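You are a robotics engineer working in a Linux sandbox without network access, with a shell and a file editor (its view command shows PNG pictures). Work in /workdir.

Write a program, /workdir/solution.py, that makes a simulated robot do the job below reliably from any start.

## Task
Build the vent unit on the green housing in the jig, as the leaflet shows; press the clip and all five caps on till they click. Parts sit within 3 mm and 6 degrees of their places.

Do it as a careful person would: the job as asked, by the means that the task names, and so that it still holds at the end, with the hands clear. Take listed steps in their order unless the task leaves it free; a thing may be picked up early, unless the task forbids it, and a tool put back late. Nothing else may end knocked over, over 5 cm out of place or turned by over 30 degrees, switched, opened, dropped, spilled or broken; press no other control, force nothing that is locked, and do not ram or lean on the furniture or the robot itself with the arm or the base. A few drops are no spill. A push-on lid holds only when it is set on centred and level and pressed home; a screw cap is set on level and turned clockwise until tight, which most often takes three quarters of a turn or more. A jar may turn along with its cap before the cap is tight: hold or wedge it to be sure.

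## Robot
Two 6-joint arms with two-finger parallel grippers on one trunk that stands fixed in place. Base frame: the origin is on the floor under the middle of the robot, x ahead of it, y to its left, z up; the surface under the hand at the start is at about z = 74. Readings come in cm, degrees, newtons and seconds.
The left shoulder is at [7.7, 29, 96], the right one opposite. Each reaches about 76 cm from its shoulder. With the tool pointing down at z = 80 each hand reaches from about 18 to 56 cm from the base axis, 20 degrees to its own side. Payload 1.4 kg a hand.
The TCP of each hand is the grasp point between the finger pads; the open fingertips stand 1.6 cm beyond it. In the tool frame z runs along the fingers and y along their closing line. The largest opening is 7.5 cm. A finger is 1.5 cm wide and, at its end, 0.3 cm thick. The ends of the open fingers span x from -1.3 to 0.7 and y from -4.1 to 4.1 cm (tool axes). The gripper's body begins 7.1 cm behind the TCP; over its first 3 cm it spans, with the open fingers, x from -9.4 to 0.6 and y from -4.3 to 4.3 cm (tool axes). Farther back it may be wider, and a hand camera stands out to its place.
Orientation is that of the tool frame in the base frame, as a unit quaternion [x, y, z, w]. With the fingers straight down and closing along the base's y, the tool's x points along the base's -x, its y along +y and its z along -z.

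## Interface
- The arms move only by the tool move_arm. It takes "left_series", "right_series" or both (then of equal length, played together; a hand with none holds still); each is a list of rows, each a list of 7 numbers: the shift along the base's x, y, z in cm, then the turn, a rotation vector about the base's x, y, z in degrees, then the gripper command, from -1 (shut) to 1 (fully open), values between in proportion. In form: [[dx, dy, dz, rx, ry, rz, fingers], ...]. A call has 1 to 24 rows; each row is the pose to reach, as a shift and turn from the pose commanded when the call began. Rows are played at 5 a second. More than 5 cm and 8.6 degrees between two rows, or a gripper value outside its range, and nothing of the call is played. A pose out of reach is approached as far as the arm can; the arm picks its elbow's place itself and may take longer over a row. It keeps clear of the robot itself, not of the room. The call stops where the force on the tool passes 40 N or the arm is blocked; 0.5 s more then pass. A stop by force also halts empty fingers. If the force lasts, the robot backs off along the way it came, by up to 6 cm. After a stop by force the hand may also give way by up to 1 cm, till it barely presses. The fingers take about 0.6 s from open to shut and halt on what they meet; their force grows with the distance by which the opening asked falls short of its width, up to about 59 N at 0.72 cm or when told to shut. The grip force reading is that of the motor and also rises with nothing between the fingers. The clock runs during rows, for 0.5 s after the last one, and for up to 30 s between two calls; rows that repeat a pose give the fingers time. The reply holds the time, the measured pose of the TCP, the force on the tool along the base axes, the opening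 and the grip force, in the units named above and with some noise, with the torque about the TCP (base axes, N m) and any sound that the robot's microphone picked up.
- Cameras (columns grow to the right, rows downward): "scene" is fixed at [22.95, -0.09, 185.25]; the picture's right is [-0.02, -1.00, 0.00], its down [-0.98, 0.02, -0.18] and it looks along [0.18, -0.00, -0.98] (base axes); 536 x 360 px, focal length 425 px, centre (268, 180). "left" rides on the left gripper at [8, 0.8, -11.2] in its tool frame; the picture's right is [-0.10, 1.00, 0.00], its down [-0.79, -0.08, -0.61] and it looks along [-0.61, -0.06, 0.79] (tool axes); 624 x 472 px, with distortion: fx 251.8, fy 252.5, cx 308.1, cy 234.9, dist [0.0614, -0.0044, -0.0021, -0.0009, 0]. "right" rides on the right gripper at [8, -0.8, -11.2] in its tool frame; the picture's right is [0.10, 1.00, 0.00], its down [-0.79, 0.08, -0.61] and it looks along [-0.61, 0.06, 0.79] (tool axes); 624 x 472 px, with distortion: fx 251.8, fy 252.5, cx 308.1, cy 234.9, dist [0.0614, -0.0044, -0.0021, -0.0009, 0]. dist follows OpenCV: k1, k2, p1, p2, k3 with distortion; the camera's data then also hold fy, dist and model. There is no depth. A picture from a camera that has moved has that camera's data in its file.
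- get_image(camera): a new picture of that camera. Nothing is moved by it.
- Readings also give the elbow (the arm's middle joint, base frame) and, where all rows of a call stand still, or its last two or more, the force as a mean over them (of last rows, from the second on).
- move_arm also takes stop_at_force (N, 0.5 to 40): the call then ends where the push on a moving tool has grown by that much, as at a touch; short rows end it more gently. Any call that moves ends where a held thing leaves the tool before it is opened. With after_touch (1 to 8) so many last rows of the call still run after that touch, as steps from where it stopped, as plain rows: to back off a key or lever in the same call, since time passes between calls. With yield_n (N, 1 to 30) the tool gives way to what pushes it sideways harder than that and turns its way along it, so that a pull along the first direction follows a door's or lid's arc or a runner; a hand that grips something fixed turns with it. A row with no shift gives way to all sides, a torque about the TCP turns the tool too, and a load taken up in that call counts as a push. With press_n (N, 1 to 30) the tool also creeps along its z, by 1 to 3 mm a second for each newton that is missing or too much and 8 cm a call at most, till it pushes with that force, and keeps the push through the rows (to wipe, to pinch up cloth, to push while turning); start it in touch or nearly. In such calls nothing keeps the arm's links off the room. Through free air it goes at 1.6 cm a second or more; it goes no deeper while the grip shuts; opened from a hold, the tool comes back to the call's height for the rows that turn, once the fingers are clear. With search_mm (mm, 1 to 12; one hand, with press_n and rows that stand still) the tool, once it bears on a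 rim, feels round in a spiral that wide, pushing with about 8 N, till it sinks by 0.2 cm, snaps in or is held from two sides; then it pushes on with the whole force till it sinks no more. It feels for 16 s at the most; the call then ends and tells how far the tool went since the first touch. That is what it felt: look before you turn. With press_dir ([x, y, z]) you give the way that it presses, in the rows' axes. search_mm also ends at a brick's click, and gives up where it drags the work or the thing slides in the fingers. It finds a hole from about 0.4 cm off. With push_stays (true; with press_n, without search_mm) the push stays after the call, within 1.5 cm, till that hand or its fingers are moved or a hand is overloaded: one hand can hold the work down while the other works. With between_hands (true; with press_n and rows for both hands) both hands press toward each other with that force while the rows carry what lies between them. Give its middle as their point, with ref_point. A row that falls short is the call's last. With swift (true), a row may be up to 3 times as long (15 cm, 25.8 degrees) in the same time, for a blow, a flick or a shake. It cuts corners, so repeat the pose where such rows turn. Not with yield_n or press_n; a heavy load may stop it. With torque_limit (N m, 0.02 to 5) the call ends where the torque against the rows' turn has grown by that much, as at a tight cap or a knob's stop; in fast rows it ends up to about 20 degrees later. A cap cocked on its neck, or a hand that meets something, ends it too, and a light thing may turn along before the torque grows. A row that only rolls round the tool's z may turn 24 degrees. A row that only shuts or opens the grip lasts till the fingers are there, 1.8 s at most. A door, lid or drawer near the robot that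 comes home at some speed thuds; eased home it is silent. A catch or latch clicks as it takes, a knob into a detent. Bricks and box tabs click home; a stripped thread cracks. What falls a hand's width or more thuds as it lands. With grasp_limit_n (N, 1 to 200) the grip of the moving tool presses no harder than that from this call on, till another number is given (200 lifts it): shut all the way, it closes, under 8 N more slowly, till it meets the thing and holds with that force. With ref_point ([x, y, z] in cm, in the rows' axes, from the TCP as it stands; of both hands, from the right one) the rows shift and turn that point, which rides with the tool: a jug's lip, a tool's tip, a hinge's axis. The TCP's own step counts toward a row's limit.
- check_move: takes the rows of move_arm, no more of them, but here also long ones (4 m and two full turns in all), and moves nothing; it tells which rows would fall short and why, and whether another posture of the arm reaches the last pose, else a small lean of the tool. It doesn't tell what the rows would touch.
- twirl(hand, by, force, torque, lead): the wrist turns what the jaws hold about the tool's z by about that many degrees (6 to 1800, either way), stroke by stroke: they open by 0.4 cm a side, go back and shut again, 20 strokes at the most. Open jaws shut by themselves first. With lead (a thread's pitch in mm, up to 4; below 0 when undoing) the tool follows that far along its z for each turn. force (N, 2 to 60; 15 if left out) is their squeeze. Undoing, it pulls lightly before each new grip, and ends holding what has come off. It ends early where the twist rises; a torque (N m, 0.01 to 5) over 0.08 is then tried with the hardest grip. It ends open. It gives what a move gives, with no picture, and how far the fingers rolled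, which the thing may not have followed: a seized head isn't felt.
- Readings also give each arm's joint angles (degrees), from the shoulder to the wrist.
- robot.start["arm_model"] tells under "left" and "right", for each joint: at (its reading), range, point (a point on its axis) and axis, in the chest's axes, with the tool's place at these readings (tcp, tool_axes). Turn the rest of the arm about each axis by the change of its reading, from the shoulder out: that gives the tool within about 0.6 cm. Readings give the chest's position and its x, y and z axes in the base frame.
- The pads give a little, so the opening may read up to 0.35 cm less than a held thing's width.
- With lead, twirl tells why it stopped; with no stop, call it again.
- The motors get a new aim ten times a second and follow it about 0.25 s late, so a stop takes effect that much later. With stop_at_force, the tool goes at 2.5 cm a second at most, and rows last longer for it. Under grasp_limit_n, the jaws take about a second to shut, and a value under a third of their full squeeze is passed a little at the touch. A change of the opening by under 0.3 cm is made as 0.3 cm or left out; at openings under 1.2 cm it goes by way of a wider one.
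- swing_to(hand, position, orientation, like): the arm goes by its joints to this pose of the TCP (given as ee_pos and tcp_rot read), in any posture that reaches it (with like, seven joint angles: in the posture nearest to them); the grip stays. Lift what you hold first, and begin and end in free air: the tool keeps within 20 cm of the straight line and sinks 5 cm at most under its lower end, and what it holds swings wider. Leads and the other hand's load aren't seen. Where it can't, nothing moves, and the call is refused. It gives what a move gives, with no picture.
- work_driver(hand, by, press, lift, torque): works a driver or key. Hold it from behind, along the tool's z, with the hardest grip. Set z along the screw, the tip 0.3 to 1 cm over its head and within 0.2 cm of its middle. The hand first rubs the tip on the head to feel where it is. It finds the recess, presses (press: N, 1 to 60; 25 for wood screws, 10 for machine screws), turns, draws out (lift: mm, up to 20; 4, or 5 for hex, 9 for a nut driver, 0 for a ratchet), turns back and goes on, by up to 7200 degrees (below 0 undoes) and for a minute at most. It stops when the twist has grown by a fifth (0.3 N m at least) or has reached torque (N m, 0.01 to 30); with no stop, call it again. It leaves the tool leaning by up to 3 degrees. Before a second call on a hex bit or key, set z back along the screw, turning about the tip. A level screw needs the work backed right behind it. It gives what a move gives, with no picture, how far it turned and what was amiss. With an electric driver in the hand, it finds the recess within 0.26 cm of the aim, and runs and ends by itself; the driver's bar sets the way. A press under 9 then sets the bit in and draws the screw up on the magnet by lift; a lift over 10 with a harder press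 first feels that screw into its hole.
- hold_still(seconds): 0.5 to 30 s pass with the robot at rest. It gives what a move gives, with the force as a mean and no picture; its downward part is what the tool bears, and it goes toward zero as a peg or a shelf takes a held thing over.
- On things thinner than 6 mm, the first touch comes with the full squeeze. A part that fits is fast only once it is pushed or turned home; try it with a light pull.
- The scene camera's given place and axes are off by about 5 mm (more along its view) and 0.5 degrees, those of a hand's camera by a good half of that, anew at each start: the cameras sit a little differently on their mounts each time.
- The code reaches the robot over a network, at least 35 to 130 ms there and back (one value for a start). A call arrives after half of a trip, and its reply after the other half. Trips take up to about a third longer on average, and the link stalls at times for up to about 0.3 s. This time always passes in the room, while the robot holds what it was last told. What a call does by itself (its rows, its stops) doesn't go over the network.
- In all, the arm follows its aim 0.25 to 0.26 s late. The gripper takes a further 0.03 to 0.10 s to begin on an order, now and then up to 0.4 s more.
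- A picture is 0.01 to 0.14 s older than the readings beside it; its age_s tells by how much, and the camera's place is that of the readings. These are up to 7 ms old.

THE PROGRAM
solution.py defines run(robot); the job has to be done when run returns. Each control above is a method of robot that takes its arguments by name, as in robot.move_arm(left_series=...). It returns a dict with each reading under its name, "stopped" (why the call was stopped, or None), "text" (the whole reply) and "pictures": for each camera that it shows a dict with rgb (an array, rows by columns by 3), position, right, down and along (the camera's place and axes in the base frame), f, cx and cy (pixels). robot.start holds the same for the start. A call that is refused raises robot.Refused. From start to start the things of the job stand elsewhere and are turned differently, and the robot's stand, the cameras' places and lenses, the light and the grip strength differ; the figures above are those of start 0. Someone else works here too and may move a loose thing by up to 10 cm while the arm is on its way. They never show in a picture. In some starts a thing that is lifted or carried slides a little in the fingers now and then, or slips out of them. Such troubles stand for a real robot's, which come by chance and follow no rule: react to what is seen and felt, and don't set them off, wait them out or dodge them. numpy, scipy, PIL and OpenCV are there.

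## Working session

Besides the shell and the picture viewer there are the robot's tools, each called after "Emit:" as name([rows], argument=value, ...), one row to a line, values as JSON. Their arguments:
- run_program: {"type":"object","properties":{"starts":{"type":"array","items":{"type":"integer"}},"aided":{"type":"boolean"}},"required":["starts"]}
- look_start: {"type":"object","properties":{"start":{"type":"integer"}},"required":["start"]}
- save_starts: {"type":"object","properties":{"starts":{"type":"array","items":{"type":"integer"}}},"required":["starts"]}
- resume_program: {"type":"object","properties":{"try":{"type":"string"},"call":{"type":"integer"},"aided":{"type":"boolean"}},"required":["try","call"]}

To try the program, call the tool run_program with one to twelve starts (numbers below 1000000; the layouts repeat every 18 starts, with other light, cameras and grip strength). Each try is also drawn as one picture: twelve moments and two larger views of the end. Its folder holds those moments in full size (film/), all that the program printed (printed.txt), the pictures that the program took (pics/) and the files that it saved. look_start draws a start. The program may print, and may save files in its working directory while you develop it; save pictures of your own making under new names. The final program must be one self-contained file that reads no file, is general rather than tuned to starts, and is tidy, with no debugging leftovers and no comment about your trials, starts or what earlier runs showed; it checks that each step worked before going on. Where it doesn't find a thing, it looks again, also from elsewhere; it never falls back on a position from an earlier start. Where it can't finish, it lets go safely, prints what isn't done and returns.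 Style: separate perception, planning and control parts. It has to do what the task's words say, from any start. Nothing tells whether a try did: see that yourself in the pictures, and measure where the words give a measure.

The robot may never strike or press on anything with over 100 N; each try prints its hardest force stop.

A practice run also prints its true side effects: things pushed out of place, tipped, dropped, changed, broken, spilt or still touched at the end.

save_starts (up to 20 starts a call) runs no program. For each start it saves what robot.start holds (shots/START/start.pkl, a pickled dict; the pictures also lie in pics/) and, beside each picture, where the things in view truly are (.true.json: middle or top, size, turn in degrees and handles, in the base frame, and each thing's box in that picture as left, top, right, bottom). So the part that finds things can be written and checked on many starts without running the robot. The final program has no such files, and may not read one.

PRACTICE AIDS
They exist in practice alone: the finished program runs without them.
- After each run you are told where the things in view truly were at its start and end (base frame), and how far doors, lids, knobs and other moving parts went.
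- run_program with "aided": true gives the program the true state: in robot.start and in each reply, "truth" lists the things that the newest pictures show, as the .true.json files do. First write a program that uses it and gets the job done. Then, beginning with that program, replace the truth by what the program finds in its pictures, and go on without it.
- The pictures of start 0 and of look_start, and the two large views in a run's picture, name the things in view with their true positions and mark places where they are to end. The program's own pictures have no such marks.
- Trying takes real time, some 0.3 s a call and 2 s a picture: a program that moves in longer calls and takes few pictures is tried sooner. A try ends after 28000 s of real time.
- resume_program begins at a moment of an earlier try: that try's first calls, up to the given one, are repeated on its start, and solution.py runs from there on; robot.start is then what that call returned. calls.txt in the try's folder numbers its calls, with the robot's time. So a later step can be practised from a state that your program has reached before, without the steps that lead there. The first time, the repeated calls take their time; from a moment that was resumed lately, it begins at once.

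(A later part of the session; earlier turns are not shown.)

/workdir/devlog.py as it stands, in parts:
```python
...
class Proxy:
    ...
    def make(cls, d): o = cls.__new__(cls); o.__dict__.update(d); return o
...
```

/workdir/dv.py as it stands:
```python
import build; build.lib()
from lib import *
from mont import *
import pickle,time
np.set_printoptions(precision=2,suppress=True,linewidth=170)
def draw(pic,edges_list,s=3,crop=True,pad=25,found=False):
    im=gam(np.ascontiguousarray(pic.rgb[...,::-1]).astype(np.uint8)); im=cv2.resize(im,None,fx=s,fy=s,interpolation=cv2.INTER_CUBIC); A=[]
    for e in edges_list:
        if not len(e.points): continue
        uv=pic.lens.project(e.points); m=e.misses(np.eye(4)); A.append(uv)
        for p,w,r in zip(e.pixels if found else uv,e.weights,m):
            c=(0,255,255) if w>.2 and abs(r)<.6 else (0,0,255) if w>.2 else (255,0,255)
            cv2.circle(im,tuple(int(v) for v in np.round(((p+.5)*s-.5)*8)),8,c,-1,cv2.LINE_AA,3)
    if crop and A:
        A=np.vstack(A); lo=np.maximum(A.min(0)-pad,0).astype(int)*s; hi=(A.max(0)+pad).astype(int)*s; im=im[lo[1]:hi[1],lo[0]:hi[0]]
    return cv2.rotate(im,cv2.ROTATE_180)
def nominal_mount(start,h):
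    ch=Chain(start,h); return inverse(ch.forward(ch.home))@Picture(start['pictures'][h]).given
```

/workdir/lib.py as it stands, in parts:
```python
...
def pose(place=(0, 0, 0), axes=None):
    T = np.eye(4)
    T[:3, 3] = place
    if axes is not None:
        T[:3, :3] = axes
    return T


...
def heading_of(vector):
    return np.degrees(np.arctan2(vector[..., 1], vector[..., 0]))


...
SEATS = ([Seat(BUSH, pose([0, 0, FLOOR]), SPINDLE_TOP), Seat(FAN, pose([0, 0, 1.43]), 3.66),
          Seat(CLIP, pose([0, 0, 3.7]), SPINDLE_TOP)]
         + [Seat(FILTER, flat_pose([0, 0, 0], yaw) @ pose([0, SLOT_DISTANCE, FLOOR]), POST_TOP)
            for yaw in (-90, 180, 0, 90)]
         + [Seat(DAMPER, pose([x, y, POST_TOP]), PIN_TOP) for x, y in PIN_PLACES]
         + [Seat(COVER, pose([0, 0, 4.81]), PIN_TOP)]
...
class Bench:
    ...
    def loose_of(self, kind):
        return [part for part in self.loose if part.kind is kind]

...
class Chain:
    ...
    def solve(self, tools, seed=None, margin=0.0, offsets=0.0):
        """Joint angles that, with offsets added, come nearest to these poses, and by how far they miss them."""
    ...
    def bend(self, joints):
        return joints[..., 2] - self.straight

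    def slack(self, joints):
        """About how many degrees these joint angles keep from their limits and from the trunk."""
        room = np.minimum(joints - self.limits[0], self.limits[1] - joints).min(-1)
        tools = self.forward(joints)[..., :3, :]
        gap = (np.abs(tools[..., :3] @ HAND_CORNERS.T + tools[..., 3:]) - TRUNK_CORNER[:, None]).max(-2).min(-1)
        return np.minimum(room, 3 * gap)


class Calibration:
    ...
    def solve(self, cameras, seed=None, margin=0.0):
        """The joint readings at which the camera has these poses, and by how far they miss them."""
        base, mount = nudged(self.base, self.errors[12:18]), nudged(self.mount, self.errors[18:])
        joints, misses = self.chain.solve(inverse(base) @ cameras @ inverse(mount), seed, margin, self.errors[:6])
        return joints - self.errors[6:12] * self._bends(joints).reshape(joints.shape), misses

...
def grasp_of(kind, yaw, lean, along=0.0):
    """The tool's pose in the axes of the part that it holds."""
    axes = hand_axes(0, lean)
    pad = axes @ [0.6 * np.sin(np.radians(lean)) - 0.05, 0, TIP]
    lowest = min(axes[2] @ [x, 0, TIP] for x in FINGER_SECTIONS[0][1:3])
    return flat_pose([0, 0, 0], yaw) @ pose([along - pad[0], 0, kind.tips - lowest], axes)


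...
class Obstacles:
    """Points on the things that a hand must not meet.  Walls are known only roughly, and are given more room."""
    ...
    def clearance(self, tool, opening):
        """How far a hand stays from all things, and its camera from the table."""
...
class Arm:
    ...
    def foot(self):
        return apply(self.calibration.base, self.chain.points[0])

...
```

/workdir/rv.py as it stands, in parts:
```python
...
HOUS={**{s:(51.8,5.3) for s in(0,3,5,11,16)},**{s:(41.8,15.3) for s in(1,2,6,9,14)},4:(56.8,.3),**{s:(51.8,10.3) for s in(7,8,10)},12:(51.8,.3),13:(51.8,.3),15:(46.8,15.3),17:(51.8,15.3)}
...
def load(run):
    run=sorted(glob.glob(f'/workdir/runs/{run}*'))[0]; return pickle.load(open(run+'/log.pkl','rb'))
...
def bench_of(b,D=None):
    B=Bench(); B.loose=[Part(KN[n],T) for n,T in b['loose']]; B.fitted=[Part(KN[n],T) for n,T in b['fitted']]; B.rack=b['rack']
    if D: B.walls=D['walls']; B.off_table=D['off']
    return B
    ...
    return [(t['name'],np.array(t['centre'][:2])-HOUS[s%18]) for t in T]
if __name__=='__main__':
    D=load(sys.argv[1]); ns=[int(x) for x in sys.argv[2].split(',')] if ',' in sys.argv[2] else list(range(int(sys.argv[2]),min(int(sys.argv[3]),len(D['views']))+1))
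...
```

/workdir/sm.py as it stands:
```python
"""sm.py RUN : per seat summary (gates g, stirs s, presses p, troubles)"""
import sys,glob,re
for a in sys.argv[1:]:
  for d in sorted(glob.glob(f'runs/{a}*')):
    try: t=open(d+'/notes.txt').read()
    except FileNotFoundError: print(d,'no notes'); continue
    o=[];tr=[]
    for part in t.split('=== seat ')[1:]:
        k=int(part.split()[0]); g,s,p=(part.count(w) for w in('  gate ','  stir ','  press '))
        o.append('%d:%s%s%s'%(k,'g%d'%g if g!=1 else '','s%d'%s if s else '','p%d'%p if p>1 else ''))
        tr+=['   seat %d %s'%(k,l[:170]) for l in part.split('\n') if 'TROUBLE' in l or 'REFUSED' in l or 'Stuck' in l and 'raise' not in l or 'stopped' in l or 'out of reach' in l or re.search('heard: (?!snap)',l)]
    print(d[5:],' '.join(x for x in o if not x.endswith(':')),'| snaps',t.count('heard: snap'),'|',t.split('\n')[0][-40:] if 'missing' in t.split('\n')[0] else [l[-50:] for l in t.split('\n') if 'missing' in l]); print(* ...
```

Emit:
run_program(starts=[18,19,21,23,24,25,26,28,30,32,33,34], aided=true)

```text
start 18: the program ran to its end; ended at 178 s after 115 calls; force stops 0; side effects: none; picture: runs/028_start18/film.png
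truly, at the start (base frame, cm): brass bush middle [35.5, 9.0, 75.2], turned 87.0 degrees; fan wheel middle [65.0, -15.2, 75.1], turned 89.0 degrees; pleated filter middle [60.8, 38.0, 76.9], turned 0.0 degrees; rubber damper middle [52.8, -20.4, 74.6], turned -59.0 degrees; pleated filter middle [60.8, 33.5, 76.9], turned 0.0 degrees; rubber damper middle [43.9, -9.7, 74.6], turned -68.0 degrees; pleated filter middle [60.8, 29.0, 76.9], turned 0.0 degrees; rubber damper middle [38.4, -28.3, 74.6], turned -94.0 degrees; pleated filter middle [60.8, 24.5, 76.9], turned 0.0 degrees; rubber damper middle [33.5, -29.6, 74.6], turned 98.0 degrees; slotted vent cover middle [42.5, 35.9, 75.0], turned -126.0 degrees; spindle clip middle [65.6, 4.6, 74.5], turned 120.0 degrees; corner cap middle [36.4, 3.7, 74.7], turned 148.0 degrees; corner cap middle [48.3, -46.4, 74.7], turned 6.0 degrees; corner cap middle [47.6, -21.4, 74.7], turned -20.0 degrees; corner cap middle [48.6, -12.1, 74.7], turned 91.0 degrees
truly, at the end (base frame, cm): brass bush middle [51.8, 5.3, 76.4], turned 105.0 degrees; fan wheel middle [51.9, 5.4, 76.6], turned 118.0 degrees; pleated filter middle [60.8, 38.0, 76.9], turned 0.0 degrees; rubber damper middle [52.8, -20.4, 74.6], turned -59.0 degrees; pleated filter middle [60.8, 33.5, 76.9], turned 0.0 degrees; rubber damper middle [43.9, -9.7, 74.6], turned -68.0 degrees; pleated filter middle [60.8, 29.0, 76.9], turned 0.0 degrees; rubber damper middle [38.4, -28.3, 74.6], turned -94.0 degrees; pleated filter middle [60.8, 24.5, 76.9], turned 0.0 degrees; rubber damper middle [33.5, -29.6, 74.6], turned 98.0 degrees; slotted vent cover middle [42.5, 35.9, 75.0], turned -126.0 degrees; spindle clip middle [65.6, 4.6, 74.5], turned 120.0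 degrees; corner cap middle [36.4, 3.7, 74.7], turned 148.0 degrees; corner cap middle [48.3, -46.4, 74.7], turned 6.0 degrees; corner cap middle [47.6, -21.4, 74.7], turned -20.0 degrees; corner cap middle [48.6, -12.1, 74.7], turned 91.0 degrees
Traceback (most recent call last):
  File "solution.py", line 2018, in run
    for seat in SEATS[first:LAST+1]: job.fill(seat)
                                     ~~~~~~~~^^^^^^
  File "solution.py", line 1991, in fill
    note('=== seat', k); return _fill(self, seat)
                                ~~~~~^^^^^^^^^^^^
  File "solution.py", line 1902, in fill
    if self.advance(seat):
       ~~~~~~~~~~~~^^^^^^
  File "solution.py", line 1876, in advance
    raise Stuck("no arm reaches the %s and its place" % kind.name)
<run_path>.Stuck: no arm reaches the spindle clip and its place

start 19: the program ran to its end; ended at 1056 s after 854 calls; force stops 0; side effects: none; picture: runs/028_start19/film.png
truly, at the start (base frame, cm): brass bush middle [27.5, 21.2, 75.2], turned -34.0 degrees; fan wheel middle [60.4, -13.2, 75.1], turned 136.0 degrees; pleated filter middle [50.8, 48.0, 76.9], turned 0.0 degrees; rubber damper middle [43.4, -23.0, 74.6], turned -8.0 degrees; pleated filter middle [50.8, 43.5, 76.9], turned 0.0 degrees; rubber damper middle [37.6, -23.1, 74.6], turned 10.0 degrees; pleated filter middle [50.8, 39.0, 76.9], turned 0.0 degrees; rubber damper middle [32.4, -35.2, 74.6], turned 124.0 degrees; pleated filter middle [50.8, 34.5, 76.9], turned 0.0 degrees; rubber damper middle [25.8, 12.5, 74.6], turned -39.0 degrees; slotted vent cover middle [33.9, 45.2, 75.0], turned 98.0 degrees; spindle clip middle [22.3, 26.1, 74.5], turned 116.0 degrees; corner cap middle [31.4, -13.7, 74.7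], turned -36.0 degrees; corner cap middle [31.2, 13.8, 74.7], turned 152.0 degrees; corner cap middle [47.7, -1.5, 74.7], turned 132.0 degrees; corner cap middle [31.7, -1.8, 74.7], turned 115.0 degrees
truly, at the end (base frame, cm): fan wheel middle [41.9, 15.4, 76.6], turned 166.0 degrees; pleated filter middle [35.5, 15.3, 76.9], turned -90.0 degrees; pleated filter middle [41.9, 21.6, 76.9], turned 0.0 degrees; slotted vent cover middle [41.8, 15.2, 79.8], turned 90.0 degrees; corner cap middle [47.5, 20.9, 79.8], turned 24.0 degrees; corner cap middle [36.3, 20.9, 79.8], turned -137.0 degrees; corner cap middle [36.2, 9.7, 79.8], turned 121.0 degrees; corner cap middle [47.4, 9.7, 79.8], turned 135.0 degrees; dust cap middle [41.8, 15.2, 80.6], turned 26.0 degrees; vent housing middle [41.9, 15.3, 77.4], turned -90.0 degrees
Beginning this step anew: the fingers didn't come down beside the corner cap
Beginning this step anew: the fingers didn't come down beside the corner cap
DONE

start 21: the program ran to its end; ended at 1123 s after 865 calls; force stops 0; side effects: none; picture: runs/028_start21/film.png
truly, at the start (base frame, cm): brass bush middle [45.0, -27.7, 75.2], turned 119.0 degrees; fan wheel middle [63.0, -20.9, 75.1], turned -170.0 degrees; pleated filter middle [60.8, 38.0, 76.9], turned 0.0 degrees; rubber damper middle [33.9, 2.9, 74.6], turned 21.0 degrees; pleated filter middle [60.8, 33.5, 76.9], turned 0.0 degrees; rubber damper middle [52.8, -12.5, 74.6], turned 91.0 degrees; pleated filter middle [60.8, 29.0, 76.9], turned 0.0 degrees; rubber damper middle [64.3, -4.3, 74.6], turned 17.0 degrees; pleated filter middle [60.8, 24.5, 76.9], turned 0.0 degrees; rubber damper middle [56.6, -44.7, 74.6], turned 40.0 degrees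; slotted vent cover middle [43.2, 30.5, 75.0], turned 124.0 degrees; spindle clip middle [39.8, -41.8, 74.5], turned -35.0 degrees; corner cap middle [46.0, -10.8, 74.7], turned 41.0 degrees; corner cap middle [59.5, -8.7, 74.7], turned 135.0 degrees; corner cap middle [42.5, -16.7, 74.7], turned -93.0 degrees; corner cap middle [47.2, -23.8, 74.7], turned 117.0 degrees
truly, at the end (base frame, cm): fan wheel middle [51.9, 5.3, 76.6], turned -141.0 degrees; pleated filter middle [45.5, 5.3, 76.9], turned -90.0 degrees; pleated filter middle [51.8, -1.0, 76.9], turned 0.0 degrees; rubber damper middle [57.4, -0.3, 78.2], turned 104.0 degrees; rubber damper middle [46.3, -0.3, 78.2], turned 110.0 degrees; slotted vent cover middle [51.9, 5.3, 79.8], turned 90.0 degrees; corner cap middle [57.5, -0.3, 79.8], turned 31.0 degrees; corner cap middle [46.3, 10.9, 79.8], turned 174.0 degrees; corner cap middle [57.5, 10.9, 79.8], turned -73.0 degrees; corner cap middle [46.3, -0.3, 79.8], turned 137.0 degrees; dust cap middle [51.9, 5.3, 80.6], turned -136.0 degrees; vent housing middle [51.9, 5.3, 77.4], turned -90.0 degrees
DONE

start 23: the program ran to its end; ended at 948 s after 706 calls; force stops 1, the hardest at 40 N; side effects: none; picture: runs/028_start23/film.png
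truly, at the start (base frame, cm): brass bush middle [47.4, -25.8, 75.2], turned -117.0 degrees; fan wheel middle [37.7, -2.3, 75.1], turned -4.0 degrees; pleated filter middle [60.8, 38.0, 76.9], turned 0.0 degrees; rubber damper middle [60.7, -17.9, 74.6], turned 73.0 degrees; pleated filter middle [60.8, 33.5, 76.9], turned 0.0 degrees; rubber damper middle [49.8, -32.8, 74.6], turned -122.0 degrees; pleated filter middle [60.8, 29.0, 76.9], turned 0.0 degrees; rubber damper middle [42.6, -14.8, 74.6], turned -42.0 degrees; pleated filter middle [60.8, 24.5, 76.9], turned 0.0 degrees; rubber damper middle [40.7, -32.4, 74.6], turned 75.0 degrees; slotted vent cover middle [45.0, 33.1, 75.0], turned 116.0 degrees; spindle clip middle [53.4, -9.6, 74.5], turned 60.0 degrees; corner cap middle [35.3, 11.6, 74.7], turned -107.0 degrees; corner cap middle [31.5, -28.3, 74.7], turned -126.0 degrees; corner cap middle [42.7, -22.6, 74.7], turned 119.0 degrees; corner cap middle [48.8, -12.4, 74.7], turned -168.0 degrees
truly, at the end (base frame, cm): fan wheel middle [51.9, 5.3, 76.6], turned 14.0 degrees; pleated filter middle [45.5, 5.2, 76.9], turned -90.0 degrees; rubber damper middle [46.2, 10.9, 78.2], turned 175.0 degrees; pleated filter middle [51.9, -1.1, 76.9], turned 0.0 degrees; rubber damper middle [57.5, -0.3, 78.2], turned -82.0 degrees; rubber damper middle [57.5, 10.9, 78.2], turned 5.0 degrees; pleated filter middle [51.9, 11.6, 76.9], turned 0.0 degrees; rubber damper middle [46.3, -0.3, 78.2], turned 113.0 degrees; slotted vent cover middle [51.8, 5.3, 79.8], turned 90.0 degrees; spindle clip middle [51.9, 5.3, 78.2], turned 60.0 degrees; corner cap middle [57.5, -0.3, 79.8], turned -87.0 degrees; corner cap middle [31.5, -28.3, 74.7], turned -126.0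 degrees; corner cap middle [46.3, -0.3, 79.8], turned 100.0 degrees; corner cap middle [57.5, 10.9, 79.8], turned -149.0 degrees; dust cap middle [62.7, -36.0, 74.7], turned -97.0 degrees
Beginning this step anew: the rubber damper isn't where it was
Traceback (most recent call last):
  File "solution.py", line 2018, in run
    for seat in SEATS[first:LAST+1]: job.fill(seat)
                                     ~~~~~~~~^^^^^^
  File "solution.py", line 1991, in fill
    note('=== seat', k); return _fill(self, seat)
                                ~~~~~^^^^^^^^^^^^
  File "solution.py", line 1902, in fill
    if self.advance(seat):
       ~~~~~~~~~~~~^^^^^^
  File "solution.py", line 1876, in advance
    raise Stuck("no arm reaches the %s and its place" % kind.name)
<run_path>.Stuck: no arm reaches the corner cap and its place

start 24: the program ran to its end; ended at 987 s after 794 calls; force stops 0; side effects: none; picture: runs/028_start24/film.png
truly, at the start (base frame, cm): brass bush middle [51.8, -3.0, 75.2], turned 168.0 degrees; fan wheel middle [32.7, -4.7, 75.1], turned -99.0 degrees; pleated filter middle [50.8, 48.0, 76.9], turned 0.0 degrees; rubber damper middle [45.5, -15.9, 74.6], turned -94.0 degrees; pleated filter middle [50.8, 43.5, 76.9], turned 0.0 degrees; rubber damper middle [26.2, 14.0, 74.6], turned -30.0 degrees; pleated filter middle [50.8, 39.0, 76.9], turned 0.0 degrees; rubber damper middle [36.1, -15.4, 74.6], turned -156.0 degrees; pleated filter middle [50.8, 34.5, 76.9], turned 0.0 degrees; rubber damper middle [28.3, -12.8, 74.6], turned 58.0 degrees; slotted vent cover middle [34.6, 36.7, 75.0], turned 130.0 degrees; spindle clip middle [31.6, -27.1, 74.5], turned -108.0 degrees; corner cap middle [30.4, 2.8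, 74.7], turned -167.0 degrees; corner cap middle [53.0, 2.1, 74.7], turned -157.0 degrees; corner cap middle [40.4, -16.5, 74.7], turned 80.0 degrees; corner cap middle [43.3, -31.5, 74.7], turned 57.0 degrees
truly, at the end (base frame, cm): fan wheel middle [41.9, 15.3, 76.6], turned -71.0 degrees; pleated filter middle [35.5, 15.3, 76.9], turned -90.0 degrees; rubber damper middle [36.3, 20.9, 78.2], turned 33.0 degrees; pleated filter middle [41.9, 21.7, 76.9], turned 0.0 degrees; rubber damper middle [36.2, 9.8, 78.2], turned -152.0 degrees; slotted vent cover middle [41.8, 15.3, 79.8], turned 90.0 degrees; corner cap middle [47.4, 9.7, 79.8], turned -137.0 degrees; corner cap middle [47.5, 20.9, 79.8], turned -127.0 degrees; corner cap middle [36.3, 20.9, 79.8], turned 120.0 degrees; corner cap middle [36.2, 9.7, 79.8], turned 117.0 degrees; dust cap middle [41.8, 15.3, 80.6], turned -46.0 degrees; vent housing middle [41.8, 15.3, 77.4], turned -90.0 degrees
DONE

start 25: the program ran to its end; ended at 1271 s after 943 calls; force stops 0; side effects: none; picture: runs/028_start25/film.png
truly, at the start (base frame, cm): brass bush middle [43.0, -4.4, 75.2], turned -35.0 degrees; fan wheel middle [55.1, -11.0, 75.1], turned 16.0 degrees; pleated filter middle [60.8, 43.0, 76.9], turned 0.0 degrees; rubber damper middle [35.1, 21.5, 74.6], turned 162.0 degrees; pleated filter middle [60.8, 38.5, 76.9], turned 0.0 degrees; rubber damper middle [49.9, -24.5, 74.6], turned 58.0 degrees; pleated filter middle [60.8, 34.0, 76.9], turned 0.0 degrees; rubber damper middle [65.8, -26.6, 74.6], turned 153.0 degrees; pleated filter middle [60.8, 29.5, 76.9], turned 0.0 degrees; rubber damper middle [38.3, 4.5, 74.6], turned 137.0 degrees; slotted vent cover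 middle [44.8, 41.7, 75.0], turned 129.0 degrees; spindle clip middle [54.1, -37.3, 74.5], turned -74.0 degrees; corner cap middle [43.8, -12.1, 74.7], turned 130.0 degrees; corner cap middle [46.2, -16.3, 74.7], turned 28.0 degrees; corner cap middle [41.6, -20.4, 74.7], turned -162.0 degrees; corner cap middle [35.5, -1.8, 74.7], turned -29.0 degrees
truly, at the end (base frame, cm): fan wheel middle [51.8, 10.3, 76.6], turned 33.0 degrees; pleated filter middle [45.4, 10.2, 76.9], turned -90.0 degrees; pleated filter middle [51.8, 16.6, 76.9], turned 0.0 degrees; rubber damper middle [46.2, 4.7, 78.2], turned 108.0 degrees; pleated filter middle [51.8, 3.9, 76.9], turned 0.0 degrees; rubber damper middle [46.2, 15.9, 78.2], turned -93.0 degrees; rubber damper middle [57.4, 4.6, 78.2], turned 176.0 degrees; slotted vent cover middle [51.8, 10.3, 79.8], turned 90.0 degrees; corner cap middle [57.4, 15.8, 79.8], turned 169.0 degrees; corner cap middle [46.2, 4.7, 79.8], turned 49.0 degrees; corner cap middle [46.2, 15.9, 79.8], turned -92.0 degrees; corner cap middle [57.4, 4.6, 79.8], turned 11.0 degrees; dust cap middle [40.8, -39.1, 74.7], turned 20.0 degrees; vent housing middle [51.8, 10.3, 77.4], turned -90.0 degrees
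Beginning this step anew: the fingers didn't come down beside the dust cap
Beginning this step anew: the fingers didn't come down beside the dust cap
Beginning this step anew: the fingers didn't come down beside the dust cap
Beginning this step anew: the fingers didn't come down beside the dust cap
Beginning this step anew: the fingers didn't come down beside the dust cap
Beginning this step anew: the fingers didn't come down beside the dust cap
Beginning this step anew: the fingers didn't come down beside the dust cap
Beginning this step anew: the fingers didn't come down beside the dust cap
Traceback (most recent call last):
  File "solution.py", line 2018, in run
    for seat in SEATS[first:LAST+1]: job.fill(seat)
                                     ~~~~~~~~^^^^^^
  File "solution.py", line 1991, in fill
    note('=== seat', k); return _fill(self, seat)
                                ~~~~~^^^^^^^^^^^^
  File "solution.py", line 1910, in fill
    raise Stuck("the %s can't be fitted" % seat.kind.name)
<run_path>.Stuck: the dust cap can't be fitted

start 26: the program ran to its end; ended at 1174 s after 931 calls; force stops 0; side effects: none; picture: runs/028_start26/film.png
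truly, at the start (base frame, cm): brass bush middle [38.3, 16.2, 75.2], turned -18.0 degrees; fan wheel middle [57.1, -9.7, 75.1], turned -148.0 degrees; pleated filter middle [60.8, 43.0, 76.9], turned 0.0 degrees; rubber damper middle [51.3, -36.0, 74.6], turned -80.0 degrees; pleated filter middle [60.8, 38.5, 76.9], turned 0.0 degrees; rubber damper middle [36.9, -0.1, 74.6], turned -153.0 degrees; pleated filter middle [60.8, 34.0, 76.9], turned 0.0 degrees; rubber damper middle [38.9, -9.0, 74.6], turned -109.0 degrees; pleated filter middle [60.8, 29.5, 76.9], turned 0.0 degrees; slotted vent cover middle [45.1, 31.6, 75.0], turned 139.0 degrees; spindle clip middle [61.1, 23.5, 74.5], turned -48.0 degrees; corner cap middle [45.4, -9.0, 74.7], turned -92.0 degrees; corner cap middle [62.0, -26.6, 74.7], turned 43.0 degrees; corner cap middle [39.1, -4.3, 74.7], turned 59.0 degrees; corner cap middle [37.2, 7.1, 74.7], turned 29.0 degrees; dust cap middle [70.9, -19.1, 74.7], turned -122.0 degrees
truly, at the end (base frame, cm): fan wheel middle [51.8, 10.3, 76.6], turned -128.0 degrees; pleated filter middle [45.5, 10.2, 76.9], turned -89.0 degrees; rubber damper middle [57.4, 4.7, 78.2], turned -103.0 degrees; pleated filter middle [51.8, 3.9, 76.9], turned 0.0 degrees; pleated filter middle [58.1, 10.2, 76.9], turned -90.0 degrees; rubber damper middle [46.2, 4.7, 78.2], turned 139.0 degrees; slotted vent cover middle [51.8, 10.3, 79.8], turned 90.0 degrees; corner cap middle [46.2, 4.6, 79.8], turned -94.0 degrees; corner cap middle [46.2, 15.8, 79.8], turned 124.0 degrees; corner cap middle [57.4, 15.9, 79.8], turned 88.0 degrees; corner cap middle [57.4, 4.7, 79.8], turned 50.0 degrees; dust cap middle [51.8, 10.3, 80.6], turned -81.0 degrees; vent housing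 middle [51.8, 10.3, 77.4], turned -90.0 degrees
Beginning this step anew: the fingers have missed the rubber damper
DONE

start 28: the program ran to its end; ended at 1141 s after 893 calls; force stops 0; side effects: none; picture: runs/028_start28/film.png
truly, at the start (base frame, cm): brass bush middle [39.2, 19.0, 75.2], turned -118.0 degrees; fan wheel middle [64.1, -8.5, 75.1], turned -142.0 degrees; pleated filter middle [60.8, 43.0, 76.9], turned 0.0 degrees; rubber damper middle [37.5, 6.0, 74.6], turned 7.0 degrees; pleated filter middle [60.8, 38.5, 76.9], turned 0.0 degrees; rubber damper middle [44.8, -22.3, 74.6], turned -135.0 degrees; pleated filter middle [60.8, 34.0, 76.9], turned 0.0 degrees; rubber damper middle [35.3, -8.4, 74.6], turned -59.0 degrees; pleated filter middle [60.8, 29.5, 76.9], turned 0.0 degrees; rubber damper middle [57.1, -34.5, 74.6], turned 167.0 degrees; slotted vent cover middle [42.4, 34.4, 75.0], turned -72.0 degrees; spindle clip middle [46.9, -3.6, 74.5], turned -129.0 degrees; corner cap middle [46.8, -15.5, 74.7], turned -169.0 degrees; corner cap middle [37.5, -28.6, 74.7], turned -42.0 degrees; corner cap middle [52.4, -10.8, 74.7], turned 47.0 degrees; corner cap middle [63.1, -21.4, 74.7], turned 3.0 degrees
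truly, at the end (base frame, cm): fan wheel middle [51.8, 10.3, 76.6], turned -120.0 degrees; pleated filter middle [45.5, 10.3, 76.9], turned -90.0 degrees; rubber damper middle [57.3, 4.7, 78.2], turned 36.0 degrees; pleated filter middle [51.8, 16.7, 76.9], turned 0.0 degrees; rubber damper middle [46.2, 4.7, 78.2], turned -94.0 degrees; pleated filter middle [51.8, 3.9, 76.9], turned 0.0 degrees; rubber damper middle [57.4, 15.9, 78.2], turned -40.0 degrees; pleated filter middle [58.1, 10.3, 76.9], turned -90.0 degrees; rubber damper middle [46.1, 15.9, 78.2], turned -54.0 degrees; slotted vent cover middle [51.8, 10.3, 79.8], turned -90.0 degrees; corner cap middle [57.4, 4.7, 79.8], turned -160.0 degrees; corner cap middle [46.2, 4.7, 79.8], turned -16.0 degrees; corner cap middle [57.4, 15.9, 79.8], turned 108.0 degrees; corner cap middle [46.2, 15.9, 79.8], turned 58.0 degrees; dust cap middle [51.8, 10.3, 80.6], turned -87.0 degrees; vent housing middle [51.8, 10.3, 77.4], turned -90.0 degrees
Beginning this step anew: the dust cap isn't where it was
DONE

start 30: the program ran to its end; ended at 1076 s after 823 calls; force stops 0; side effects: none; picture: runs/028_start30/film.png
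truly, at the start (base frame, cm): brass bush middle [36.6, -11.9, 75.2], turned 109.0 degrees; fan wheel middle [57.6, -21.4, 75.1], turned 63.0 degrees; pleated filter middle [60.8, 33.0, 76.9], turned 0.0 degrees; rubber damper middle [35.6, -3.3, 74.6], turned 33.0 degrees; pleated filter middle [60.8, 28.5, 76.9], turned 0.0 degrees; rubber damper middle [47.4, -17.2, 74.6], turned 106.0 degrees; pleated filter middle [60.8, 24.0, 76.9], turned 0.0 degrees; rubber damper middle [48.2, -48.3, 74.6], turned 57.0 degrees; pleated filter middle [60.8, 19.5, 76.9], turned 0.0 degrees; rubber damper middle [47.6, -29.8, 74.6], turned 100.0 degrees; slotted vent cover middle [44.5, 21.0, 75.0], turned -154.0 degrees; spindle clip middle [65.1, 11.4, 74.5], turned 82.0 degrees; corner cap middle [34.3, -29.3, 74.7], turned -145.0 degrees; corner cap middle [40.0, 3.3, 74.7], turned -74.0 degrees; corner cap middle [58.6, -33.6, 74.7], turned -48.0 degrees; corner cap middle [41.5, -22.8, 74.7], turned -97.0 degrees
truly, at the end (base frame, cm): fan wheel middle [51.9, 0.2, 76.6], turned 82.0 degrees; pleated filter middle [51.9, -6.1, 76.9], turned 0.0 degrees; rubber damper middle [46.3, -5.4, 78.2], turned 52.0 degrees; pleated filter middle [51.9, 6.6, 76.9], turned 0.0 degrees; rubber damper middle [46.3, 5.9, 78.2], turned 106.0 degrees; pleated filter middle [45.5, 0.3, 76.9], turned -90.0 degrees; slotted vent cover middle [51.9, 0.2, 79.8], turned 180.0 degrees; corner cap middle [46.3, 5.8, 79.8], turned -146.0 degrees; corner cap middle [57.5, 5.8, 79.8], turned -94.0 degrees; corner cap middle [57.5, -5.4, 79.8], turned -17.0 degrees; corner cap middle [46.3, -5.4, 79.8], turned -106.0 degrees; dust cap middle [51.9, 0.2, 80.6], turned -17.0 degrees
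DONE

start 32: the program ran to its end; ended at 1013 s after 808 calls; force stops 0; side effects: none; picture: runs/028_start32/film.png
truly, at the start (base frame, cm): brass bush middle [43.8, -29.9, 75.2], turned -56.0 degrees; fan wheel middle [49.0, -2.5, 75.1], turned -88.0 degrees; pleated filter middle [50.8, 48.0, 76.9], turned 0.0 degrees; rubber damper middle [26.9, -5.2, 74.6], turned 178.0 degrees; pleated filter middle [50.8, 43.5, 76.9], turned 0.0 degrees; rubber damper middle [32.1, -0.3, 74.6], turned -100.0 degrees; pleated filter middle [50.8, 39.0, 76.9], turned 0.0 degrees; rubber damper middle [37.4, -21.0, 74.6], turned 13.0 degrees; pleated filter middle [50.8, 34.5, 76.9], turned 0.0 degrees; rubber damper middle [37.6, -26.4, 74.6], turned 82.0 degrees; slotted vent cover middle [35.3, 36.6, 75.0], turned 153.0 degrees; spindle clip middle [27.9, -29.5, 74.5], turned -123.0 degrees; corner cap middle [24.4, 10.0, 74.7], turned 2.0 degrees; corner cap middle [28.7, -17.3, 74.7], turned 125.0 degrees; corner cap middle [32.4, -7.2, 74.7], turned -154.0 degrees; corner cap middle [48.9, -19.6, 74.7], turned 65.0 degrees
truly, at the end (base frame, cm): fan wheel middle [41.9, 15.3, 76.6], turned -78.0 degrees; pleated filter middle [35.5, 15.3, 76.9], turned -90.0 degrees; rubber damper middle [47.4, 20.9, 78.2], turned -156.0 degrees; pleated filter middle [41.8, 21.7, 76.9], turned 0.0 degrees; pleated filter middle [41.7, 8.9, 76.9], turned 0.0 degrees; rubber damper middle [36.2, 20.9, 78.2], turned 159.0 degrees; slotted vent cover middle [41.8, 15.3, 79.8], turned 90.0 degrees; corner cap middle [36.2, 20.9, 79.8], turned 41.0 degrees; corner cap middle [47.4, 20.9, 79.8], turned -175.0 degrees; corner cap middle [47.4, 9.7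, 79.8], turned -134.0 degrees; corner cap middle [36.2, 9.7, 79.8], turned 115.0 degrees; dust cap middle [41.8, 15.3, 80.6], turned -160.0 degrees; vent housing middle [41.8, 15.3, 77.4], turned -90.0 degrees
DONE

start 33: the program ran to its end; ended at 599 s after 424 calls; force stops 0; side effects: none; picture: runs/028_start33/film.png
truly, at the start (base frame, cm): brass bush middle [31.3, 17.1, 75.2], turned 3.0 degrees; fan wheel middle [33.8, -5.1, 75.1], turned 83.0 degrees; pleated filter middle [55.8, 48.0, 76.9], turned 0.0 degrees; rubber damper middle [34.0, 23.1, 74.6], turned 146.0 degrees; pleated filter middle [55.8, 43.5, 76.9], turned 0.0 degrees; rubber damper middle [61.5, 4.7, 74.6], turned -94.0 degrees; pleated filter middle [55.8, 39.0, 76.9], turned 0.0 degrees; rubber damper middle [65.9, -9.9, 74.6], turned -38.0 degrees; pleated filter middle [55.8, 34.5, 76.9], turned 0.0 degrees; rubber damper middle [49.1, -13.6, 74.6], turned 54.0 degrees; slotted vent cover middle [39.4, 43.2, 75.0], turned -163.0 degrees; spindle clip middle [57.7, -6.2, 74.5], turned 165.0 degrees; corner cap middle [33.1, -33.9, 74.7], turned 101.0 degrees; corner cap middle [36.6, -24.1, 74.7], turned 19.0 degrees; corner cap middle [34.0, 8.1, 74.7], turned 94.0 degrees; corner cap middle [39.9, -17.8, 74.7], turned -75.0 degrees
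truly, at the end (base frame, cm): fan wheel middle [46.7, 15.2, 76.6], turned 111.0 degrees; pleated filter middle [55.0, 52.3, 74.9], turned 0.0 degrees; rubber damper middle [34.0, 23.1, 74.6], turned 146.0 degrees; pleated filter middle [46.8, 21.6, 76.9], turned 0.0 degrees; rubber damper middle [61.5, 4.7, 74.6], turned -94.0 degrees; pleated filter middle [46.8, 8.9, 76.9], turned -1.0 degrees; rubber damper middle [65.9, -9.9, 74.6], turned -38.0 degrees; pleated filter middle [53.2, 15.3, 76.9], turned -90.0 degrees; rubber damper middle [49.1, -13.6, 74.6], turned 54.0 degrees; slotted vent cover middle [39.4, 43.2, 75.0], turned -163.0 degrees; spindle clip middle [46.8, 15.3, 78.2], turned -116.0 degrees; corner cap middle [33.1, -33.9, 74.7], turned 101.0 degrees; corner cap middle [36.6, -24.1, 74.7], turned 19.0 degrees; corner cap middle [34.0, 8.1, 74.7], turned 94.0 degrees; corner cap middle [39.9, -17.8, 74.7], turned -75.0 degrees; dust cap middle [70.0, -21.4, 74.7], turned 35.0 degrees
Beginning this step anew: the fan wheel isn't where it was
Beginning this step anew: the filter has slipped out of the fingers
Traceback (most recent call last):
  File "solution.py", line 2018, in run
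    for seat in SEATS[first:LAST+1]: job.fill(seat)
                                     ~~~~~~~~^^^^^^
  File "solution.py", line 1991, in fill
    note('=== seat', k); return _fill(self, seat)
                                ~~~~~^^^^^^^^^^^^
  File "solution.py", line 1902, in fill
    if self.advance(seat):
       ~~~~~~~~~~~~^^^^^^
  File "solution.py", line 1871, in advance
    raise Stuck("no %s is to be found" % kind.name)
<run_path>.Stuck: no filter is to be found

start 34: the program ran to its end; ended at 1133 s after 881 calls; force stops 0; side effects: none; picture: runs/028_start34/film.png
truly, at the start (base frame, cm): brass bush middle [41.1, -9.5, 75.2], turned -96.0 degrees; fan wheel middle [62.8, -12.5, 75.1], turned -35.0 degrees; pleated filter middle [60.8, 38.0, 76.9], turned 0.0 degrees; rubber damper middle [50.7, -31.1, 74.6], turned -83.0 degrees; pleated filter middle [60.8, 33.5, 76.9], turned 0.0 degrees; rubber damper middle [58.1, -35.0, 74.6], turned -145.0 degrees; pleated filter middle [60.8, 29.0, 76.9], turned 0.0 degrees; rubber damper middle [44.5, -37.0, 74.6], turned -178.0 degrees; pleated filter middle [60.8, 24.5, 76.9], turned 0.0 degrees; rubber damper middle [51.5, -37.4, 74.6], turned -7.0 degrees; slotted vent cover middle [43.6, 27.5, 75.0], turned -58.0 degrees; spindle clip middle [77.3, -30.4, 74.5], turned 99.0 degrees; corner cap middle [46.9, -10.8, 74.7], turned -33.0 degrees; corner cap middle [33.6, -11.0, 74.7], turned 133.0 degrees; corner cap middle [43.3, -15.7, 74.7], turned 85.0 degrees; dust cap middle [55.9, -24.9, 74.7], turned 49.0 degrees
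truly, at the end (base frame, cm): fan wheel middle [51.8, 5.4, 76.6], turned -15.0 degrees; pleated filter middle [45.4, 5.3, 76.9], turned -90.0 degrees; rubber damper middle [57.3, -0.3, 78.2], turned -52.0 degrees; pleated filter middle [51.8, -1.1, 76.9], turned 0.0 degrees; rubber damper middle [46.2, 10.9, 78.2], turned -4.0 degrees; rubber damper middle [46.2, -0.2, 78.2], turned 162.0 degrees; pleated filter middle [51.8, 11.7, 76.9], turned 0.0 degrees; slotted vent cover middle [51.8, 5.3, 79.8], turned -90.0 degrees; corner cap middle [46.2, 10.9, 79.8], turned -60.0 degrees; corner cap middle [46.2, -0.3, 79.8], turned -14.0 degrees; corner cap middle [57.4, 10.9, 79.8], turned 174.0 degrees; corner cap middle [57.4, -0.3, 79.8], turned 105.0 degrees; dust cap middle [51.8, 5.3, 80.6], turned 80.0 degrees; vent housing middle [51.8, 5.3, 77.4], turned -90.0 degrees
Beginning this step anew: the corner cap isn't where it was
DONE
```

```bash
cd /workdir && python3 sm.py 028 | cut -c1-190
```

```text
028_start18 2:g0 | snaps 0 | [c36 p16 t60] missing []
   seat 2 <run_path>.Stuck: no arm reaches the spindle clip and its place
028_start19 1:s1 3:s1 4:s1 5:s1 6:s1 9:s1 15:s1 | snaps 6 | [c37 p16 t64] missing []
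   seat 15 [c741 p114 t909]   TROUBLE the fingers didn't come down beside the corner cap
   seat 15 [c760 p120 t940]   TROUBLE the fingers didn't come down beside the corner cap
028_start21 3:s1 4:s1 5:s1 6:s1 7:s1 8:s1 9:s1 12:s1 13:s1 | snaps 6 | [c36 p16 t60] missing []
028_start23 3:s1 4:s1 5:s1 6:s1 8:s1 10:s1 11:s1 15:g0 | snaps 4 | [c37 p16 t64] missing []
   seat 2 [c164 p33 t242]     reply move_arm heard: snap | stopped in row 3 (right hand): the arm was blocked; the commanded pose is now the measured one
   seat 8 [c381 p69 t535]   TROUBLE the rubber damper isn't where it was
   seat 11 [c578 p96 t786]     reply move_arm stopped in row 1 (left hand): the force on the tool passed its limit at 40 N (the readings are from after the stop); the commanded pose
   seat 15 <run_path>.Stuck: no arm reaches the corner cap and its place
028_start24 3:s1 4:s1 5:s1 6:s1 7:s1 10:s1 14:s1 | snaps 6 | [c37 p16 t62] missing []
028_start25 3:g2s4 4:s1 5:s1 6:s1 7:s1 8:s1 9:s1 10:s1 13:s1 14:s1 16:g0 | snaps 5 | [c37 p16 t67] missing []
   seat 16 [c855 p128 t1146]   TROUBLE the fingers didn't come down beside the dust cap
   seat 16 [c867 p130 t1162]   TROUBLE the fingers didn't come down beside the dust cap
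   seat 16 [c879 p132 t1179]   TROUBLE the fingers didn't come down beside the dust cap
   seat 16 [c891 p134 t1196]   TROUBLE the fingers didn't come down beside the dust cap
   seat 16 [c903 p136 t1213]   TROUBLE the fingers didn't come down beside the dust cap
   seat 16 [c915 p138 t1230]   TROUBLE the fingers didn't come down beside the dust cap
   seat 16 [c927 p140 t1246]   TROUBLE the fingers didn't come down beside the dust cap
   seat 16 [c939 p142 t1263]   TROUBLE the fingers didn't come down beside the dust cap
   seat 16 <run_path>.Stuck: the dust cap can't be fitted
028_start26 3:g3s6 4:s1 5:s1 6:s1 7:s1 9:s1 10:s1 12:s1 13:s1 14:s1 | snaps 6 | [c36 p16 t60] missing []
   seat 10 [c566 p90 t730]   TROUBLE the fingers have missed the rubber damper
028_start28 0:s1 3:s1 4:s1 5:s1 6:s1 7:s1 8:s1 15:s1 | snaps 6 | [c37 p16 t64] missing []
   seat 16 [c820 p124 t1047]   TROUBLE the dust cap isn't where it was
028_start30 3:s1 4:s1 5:s1 6:s1 7:s1 8:s1 9:s1 10:s1 | snaps 6 | [c36 p16 t61] missing []
028_start32 3:s1 4:s1 5:s1 6:s1 7:s1 9:s1 | snaps 6 | [c36 p16 t62] missing []
028_start33 0:s1 3:s1 4:s1 5:s1 6:g0 | snaps 1 | [c37 p16 t64] missing []
   seat 1 [c92 p24 t154]   TROUBLE the fan wheel isn't where it was
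   seat 6 [c345 p62 t457]     reply move_arm stopped in row 6 (left hand): the held thing left the tool; the commanded pose is now the measured one
   seat 6 [c347 p62 t459]   TROUBLE the filter has slipped out of the fingers
   seat 6 <run_path>.Stuck: no filter is to be found
028_start34 3:s1 4:s1 5:s1 6:s1 9:s1 | snaps 6 | [c36 p16 t64] missing []
   seat 12 [c655 p102 t865]   TROUBLE the corner cap isn't where it was
```

```bash
cd /workdir && cat >> rv.py <<'E'
E
python3 - <<'E'
s=open('/workdir/rv.py').read()
s=s.replace("if __name__=='__main__':","""def make(cls,d): o=cls.__new__(cls); o.__dict__.update(d); return o
def arms_of(S):
    arms=[]
    for a,c,k in S['arms']:
        arm=make(Arm,a); arm.chain=make(Chain,c); arm.calibration=make(Calibration,k); arm.calibration.chain=arm.chain; arm.correction=np.eye(4); arms.append(arm)
    return arms
if __name__=='__main__':""")
open('/workdir/rv.py','w').write(s)
E
cat > t32.py <<'E'
from rv import *
D=load(sys.argv[1]); k=int(sys.argv[2]); S=D['states'][k]; B=bench_of(S['bench'],D); arms=arms_of(S); kind=SEATS[k].kind; H=HOUS[int(sys.argv[1].split('start')[1])%18]
for part in B.loose_of(kind):
  print(part.pose[:3,3], part.pose[:2,3]+H)
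  W=B.walls; d=np.linalg.norm(W[:,:2]-part.pose[:2,3],axis=1); print('walls',W[np.argsort(d)[:3]].tolist())
  ob=Obstacles(B,part)
  for arm in arms:
    print(arm.side,arm.foot(),arm.calibration.errors[3:6]); out=heading_of(part.pose[:3,3]-arm.foot())
    for lean in (0,21,37,46,50,53):
      o=[]
      for yaw in (-30,-15,0,15,30):
        g=pose(part.pose[:3,3])@grasp_of(kind,out+yaw,lean); q,m=arm.solve(g,margin=2.5); o.append('m%.1f b%.0f s%.0f c%.1f'%(m,arm.chain.bend(q),arm.chain.slack(q),ob.clearance(g,kind.width+2)) if m<3 else '-')
      if set(o)!={'-'}: print('  ',lean,' | '.join(o))
E
python3 t32.py 028_start18 2; python3 t32.py 028_start23 15
```

```text
[13.93 -0.77  0.  ] [65.73  4.53]
walls [[22.19999999999976, -0.5999999999989427, 3.055999994277954], [22.19999999999976, -1.7999999999989598, 3.055999994277954], [22.19999999999976, 0.6000000000010743, 3.055999994277954]]
left [-42.99  22.59  17.89] [-5.67  0.6   0.63]
   37 - | m2.4 b17 s29 c0.9 | m2.0 b17 s29 c0.9 | m2.2 b17 s29 c0.1 | m2.9 b17 s29 c0.1
   46 m1.2 b17 s29 c0.8 | m0.1 b17 s29 c0.4 | m0.0 b23 s35 c-0.1 | m0.0 b18 s30 c-0.3 | m0.9 b17 s29 c-0.2
   50 m0.4 b17 s29 c0.4 | m0.0 b31 s41 c0.0 | m0.0 b36 s44 c-0.3 | m0.0 b32 s42 c-0.5 | m0.1 b17 s29 c-0.3
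   53 m0.0 b22 s33 c-0.0 | m0.0 b38 s44 c-0.2 | m0.0 b42 s46 c-0.3 | m0.0 b39 s44 c-0.4 | m0.0 b26 s38 c-0.4
right [-43.01 -37.41  17.89] [ 1.36 -1.08 -4.15]
   37 - | m2.8 b17 s28 c1.3 | m2.7 b17 s28 c1.0 | m3.0 b17 s28 c0.7 | -
   46 m1.5 b17 s28 c-0.3 | m0.5 b17 s28 c-0.1 | m0.3 b17 s28 c1.0 | m0.8 b17 s28 c1.2 | m1.9 b17 s28 c0.5
   50 m0.6 b17 s28 c-0.4 | m0.0 b24 s36 c-0.2 | m0.0 b28 s40 c0.0 | m0.0 b20 s32 c0.5 | m1.1 b17 s28 c-0.0
   53 m0.0 b17 s29 c-0.4 | m0.0 b33 s42 c-0.3 | m0.0 b36 s43 c-0.1 | m0.0 b30 s40 c0.0 | m0.5 b17 s28 c-0.0
[-20.66 -33.71   0.  ] [ 31.14 -28.41]
walls [[-23.400000000000077, -34.19999999999942, 4.584000110626221], [-23.400000000000077, -32.9999999999994, 4.584000110626221], [-23.400000000000077, -35.39999999999944, 4.584000110626221]]
left [-46.99  26.59  17.92] [ 0.85 -0.62 -4.41]
   37 m0.1 b17 s22 c-0.2 | m0.0 b29 s19 c-0.4 | m0.0 b32 s14 c-0.5 | m0.0 b28 s5 c-0.8 | m0.2 b17 s-2 c-0.9
   46 m0.0 b42 s23 c-0.2 | m0.0 b51 s18 c-0.4 | m0.0 b53 s13 c-0.6 | m0.0 b50 s3 c-1.0 | m0.0 b41 s-4 c-0.8
   50 m0.0 b49 s23 c-0.2 | m0.0 b57 s18 c-0.4 | m0.0 b60 s10 c-0.7 | m0.0 b57 s3 c-0.9 | m0.0 b48 s-4 c-0.8
   53 m0.0 b54 s23 c-0.2 | m0.0 b62 s18 c-0.4 | m0.0 b64 s9 c-0.7 | m0.0 b61 s3 c-0.9 | m0.0 b53 s-4 c-0.7
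right [-47.01 -33.41  17.92] [-0.42 -0.08  2.16]
   0 m0.0 b116 s13 c-0.3 | m0.0 b115 s12 c-0.3 | m0.0 b114 s13 c-0.3 | m0.0 b114 s13 c-0.4 | m0.0 b115 s15 c-0.3
   21 m0.0 b135 s3 c-0.4 | m0.0 b136 s0 c-0.3 | m0.0 b137 s0 c-0.3 | m0.0 b137 s1 c-0.3 | m0.0 b136 s4 c-0.4
   37 m0.0 b147 s-3 c-0.9 | m0.0 b151 s-6 c-0.9 | m0.0 b153 s-6 c-1.0 | m0.0 b153 s-5 c-0.9 | m0.0 b150 s-1 c-0.9
   46 m0.0 b153 s-4 c-0.8 | m0.1 b159 s-7 c-0.8 | m0.9 b159 s-6 c-0.7 | m0.6 b159 s-6 c-1.0 | m0.0 b157 s-3 c-1.0
   50 m0.0 b155 s-5 c-0.7 | m0.9 b159 s-6 c-0.7 | m1.9 b159 s-4 c-0.7 | m1.6 b159 s-4 c-0.9 | m0.1 b159 s-3 c-0.9
   53 m0.0 b156 s-5 c-0.6 | m1.5 b159 s-5 c-0.7 | m2.6 b159 s-2 c-0.7 | m2.3 b159 s-3 c-0.8 | m0.6 b159 s-2 c-1.0
```

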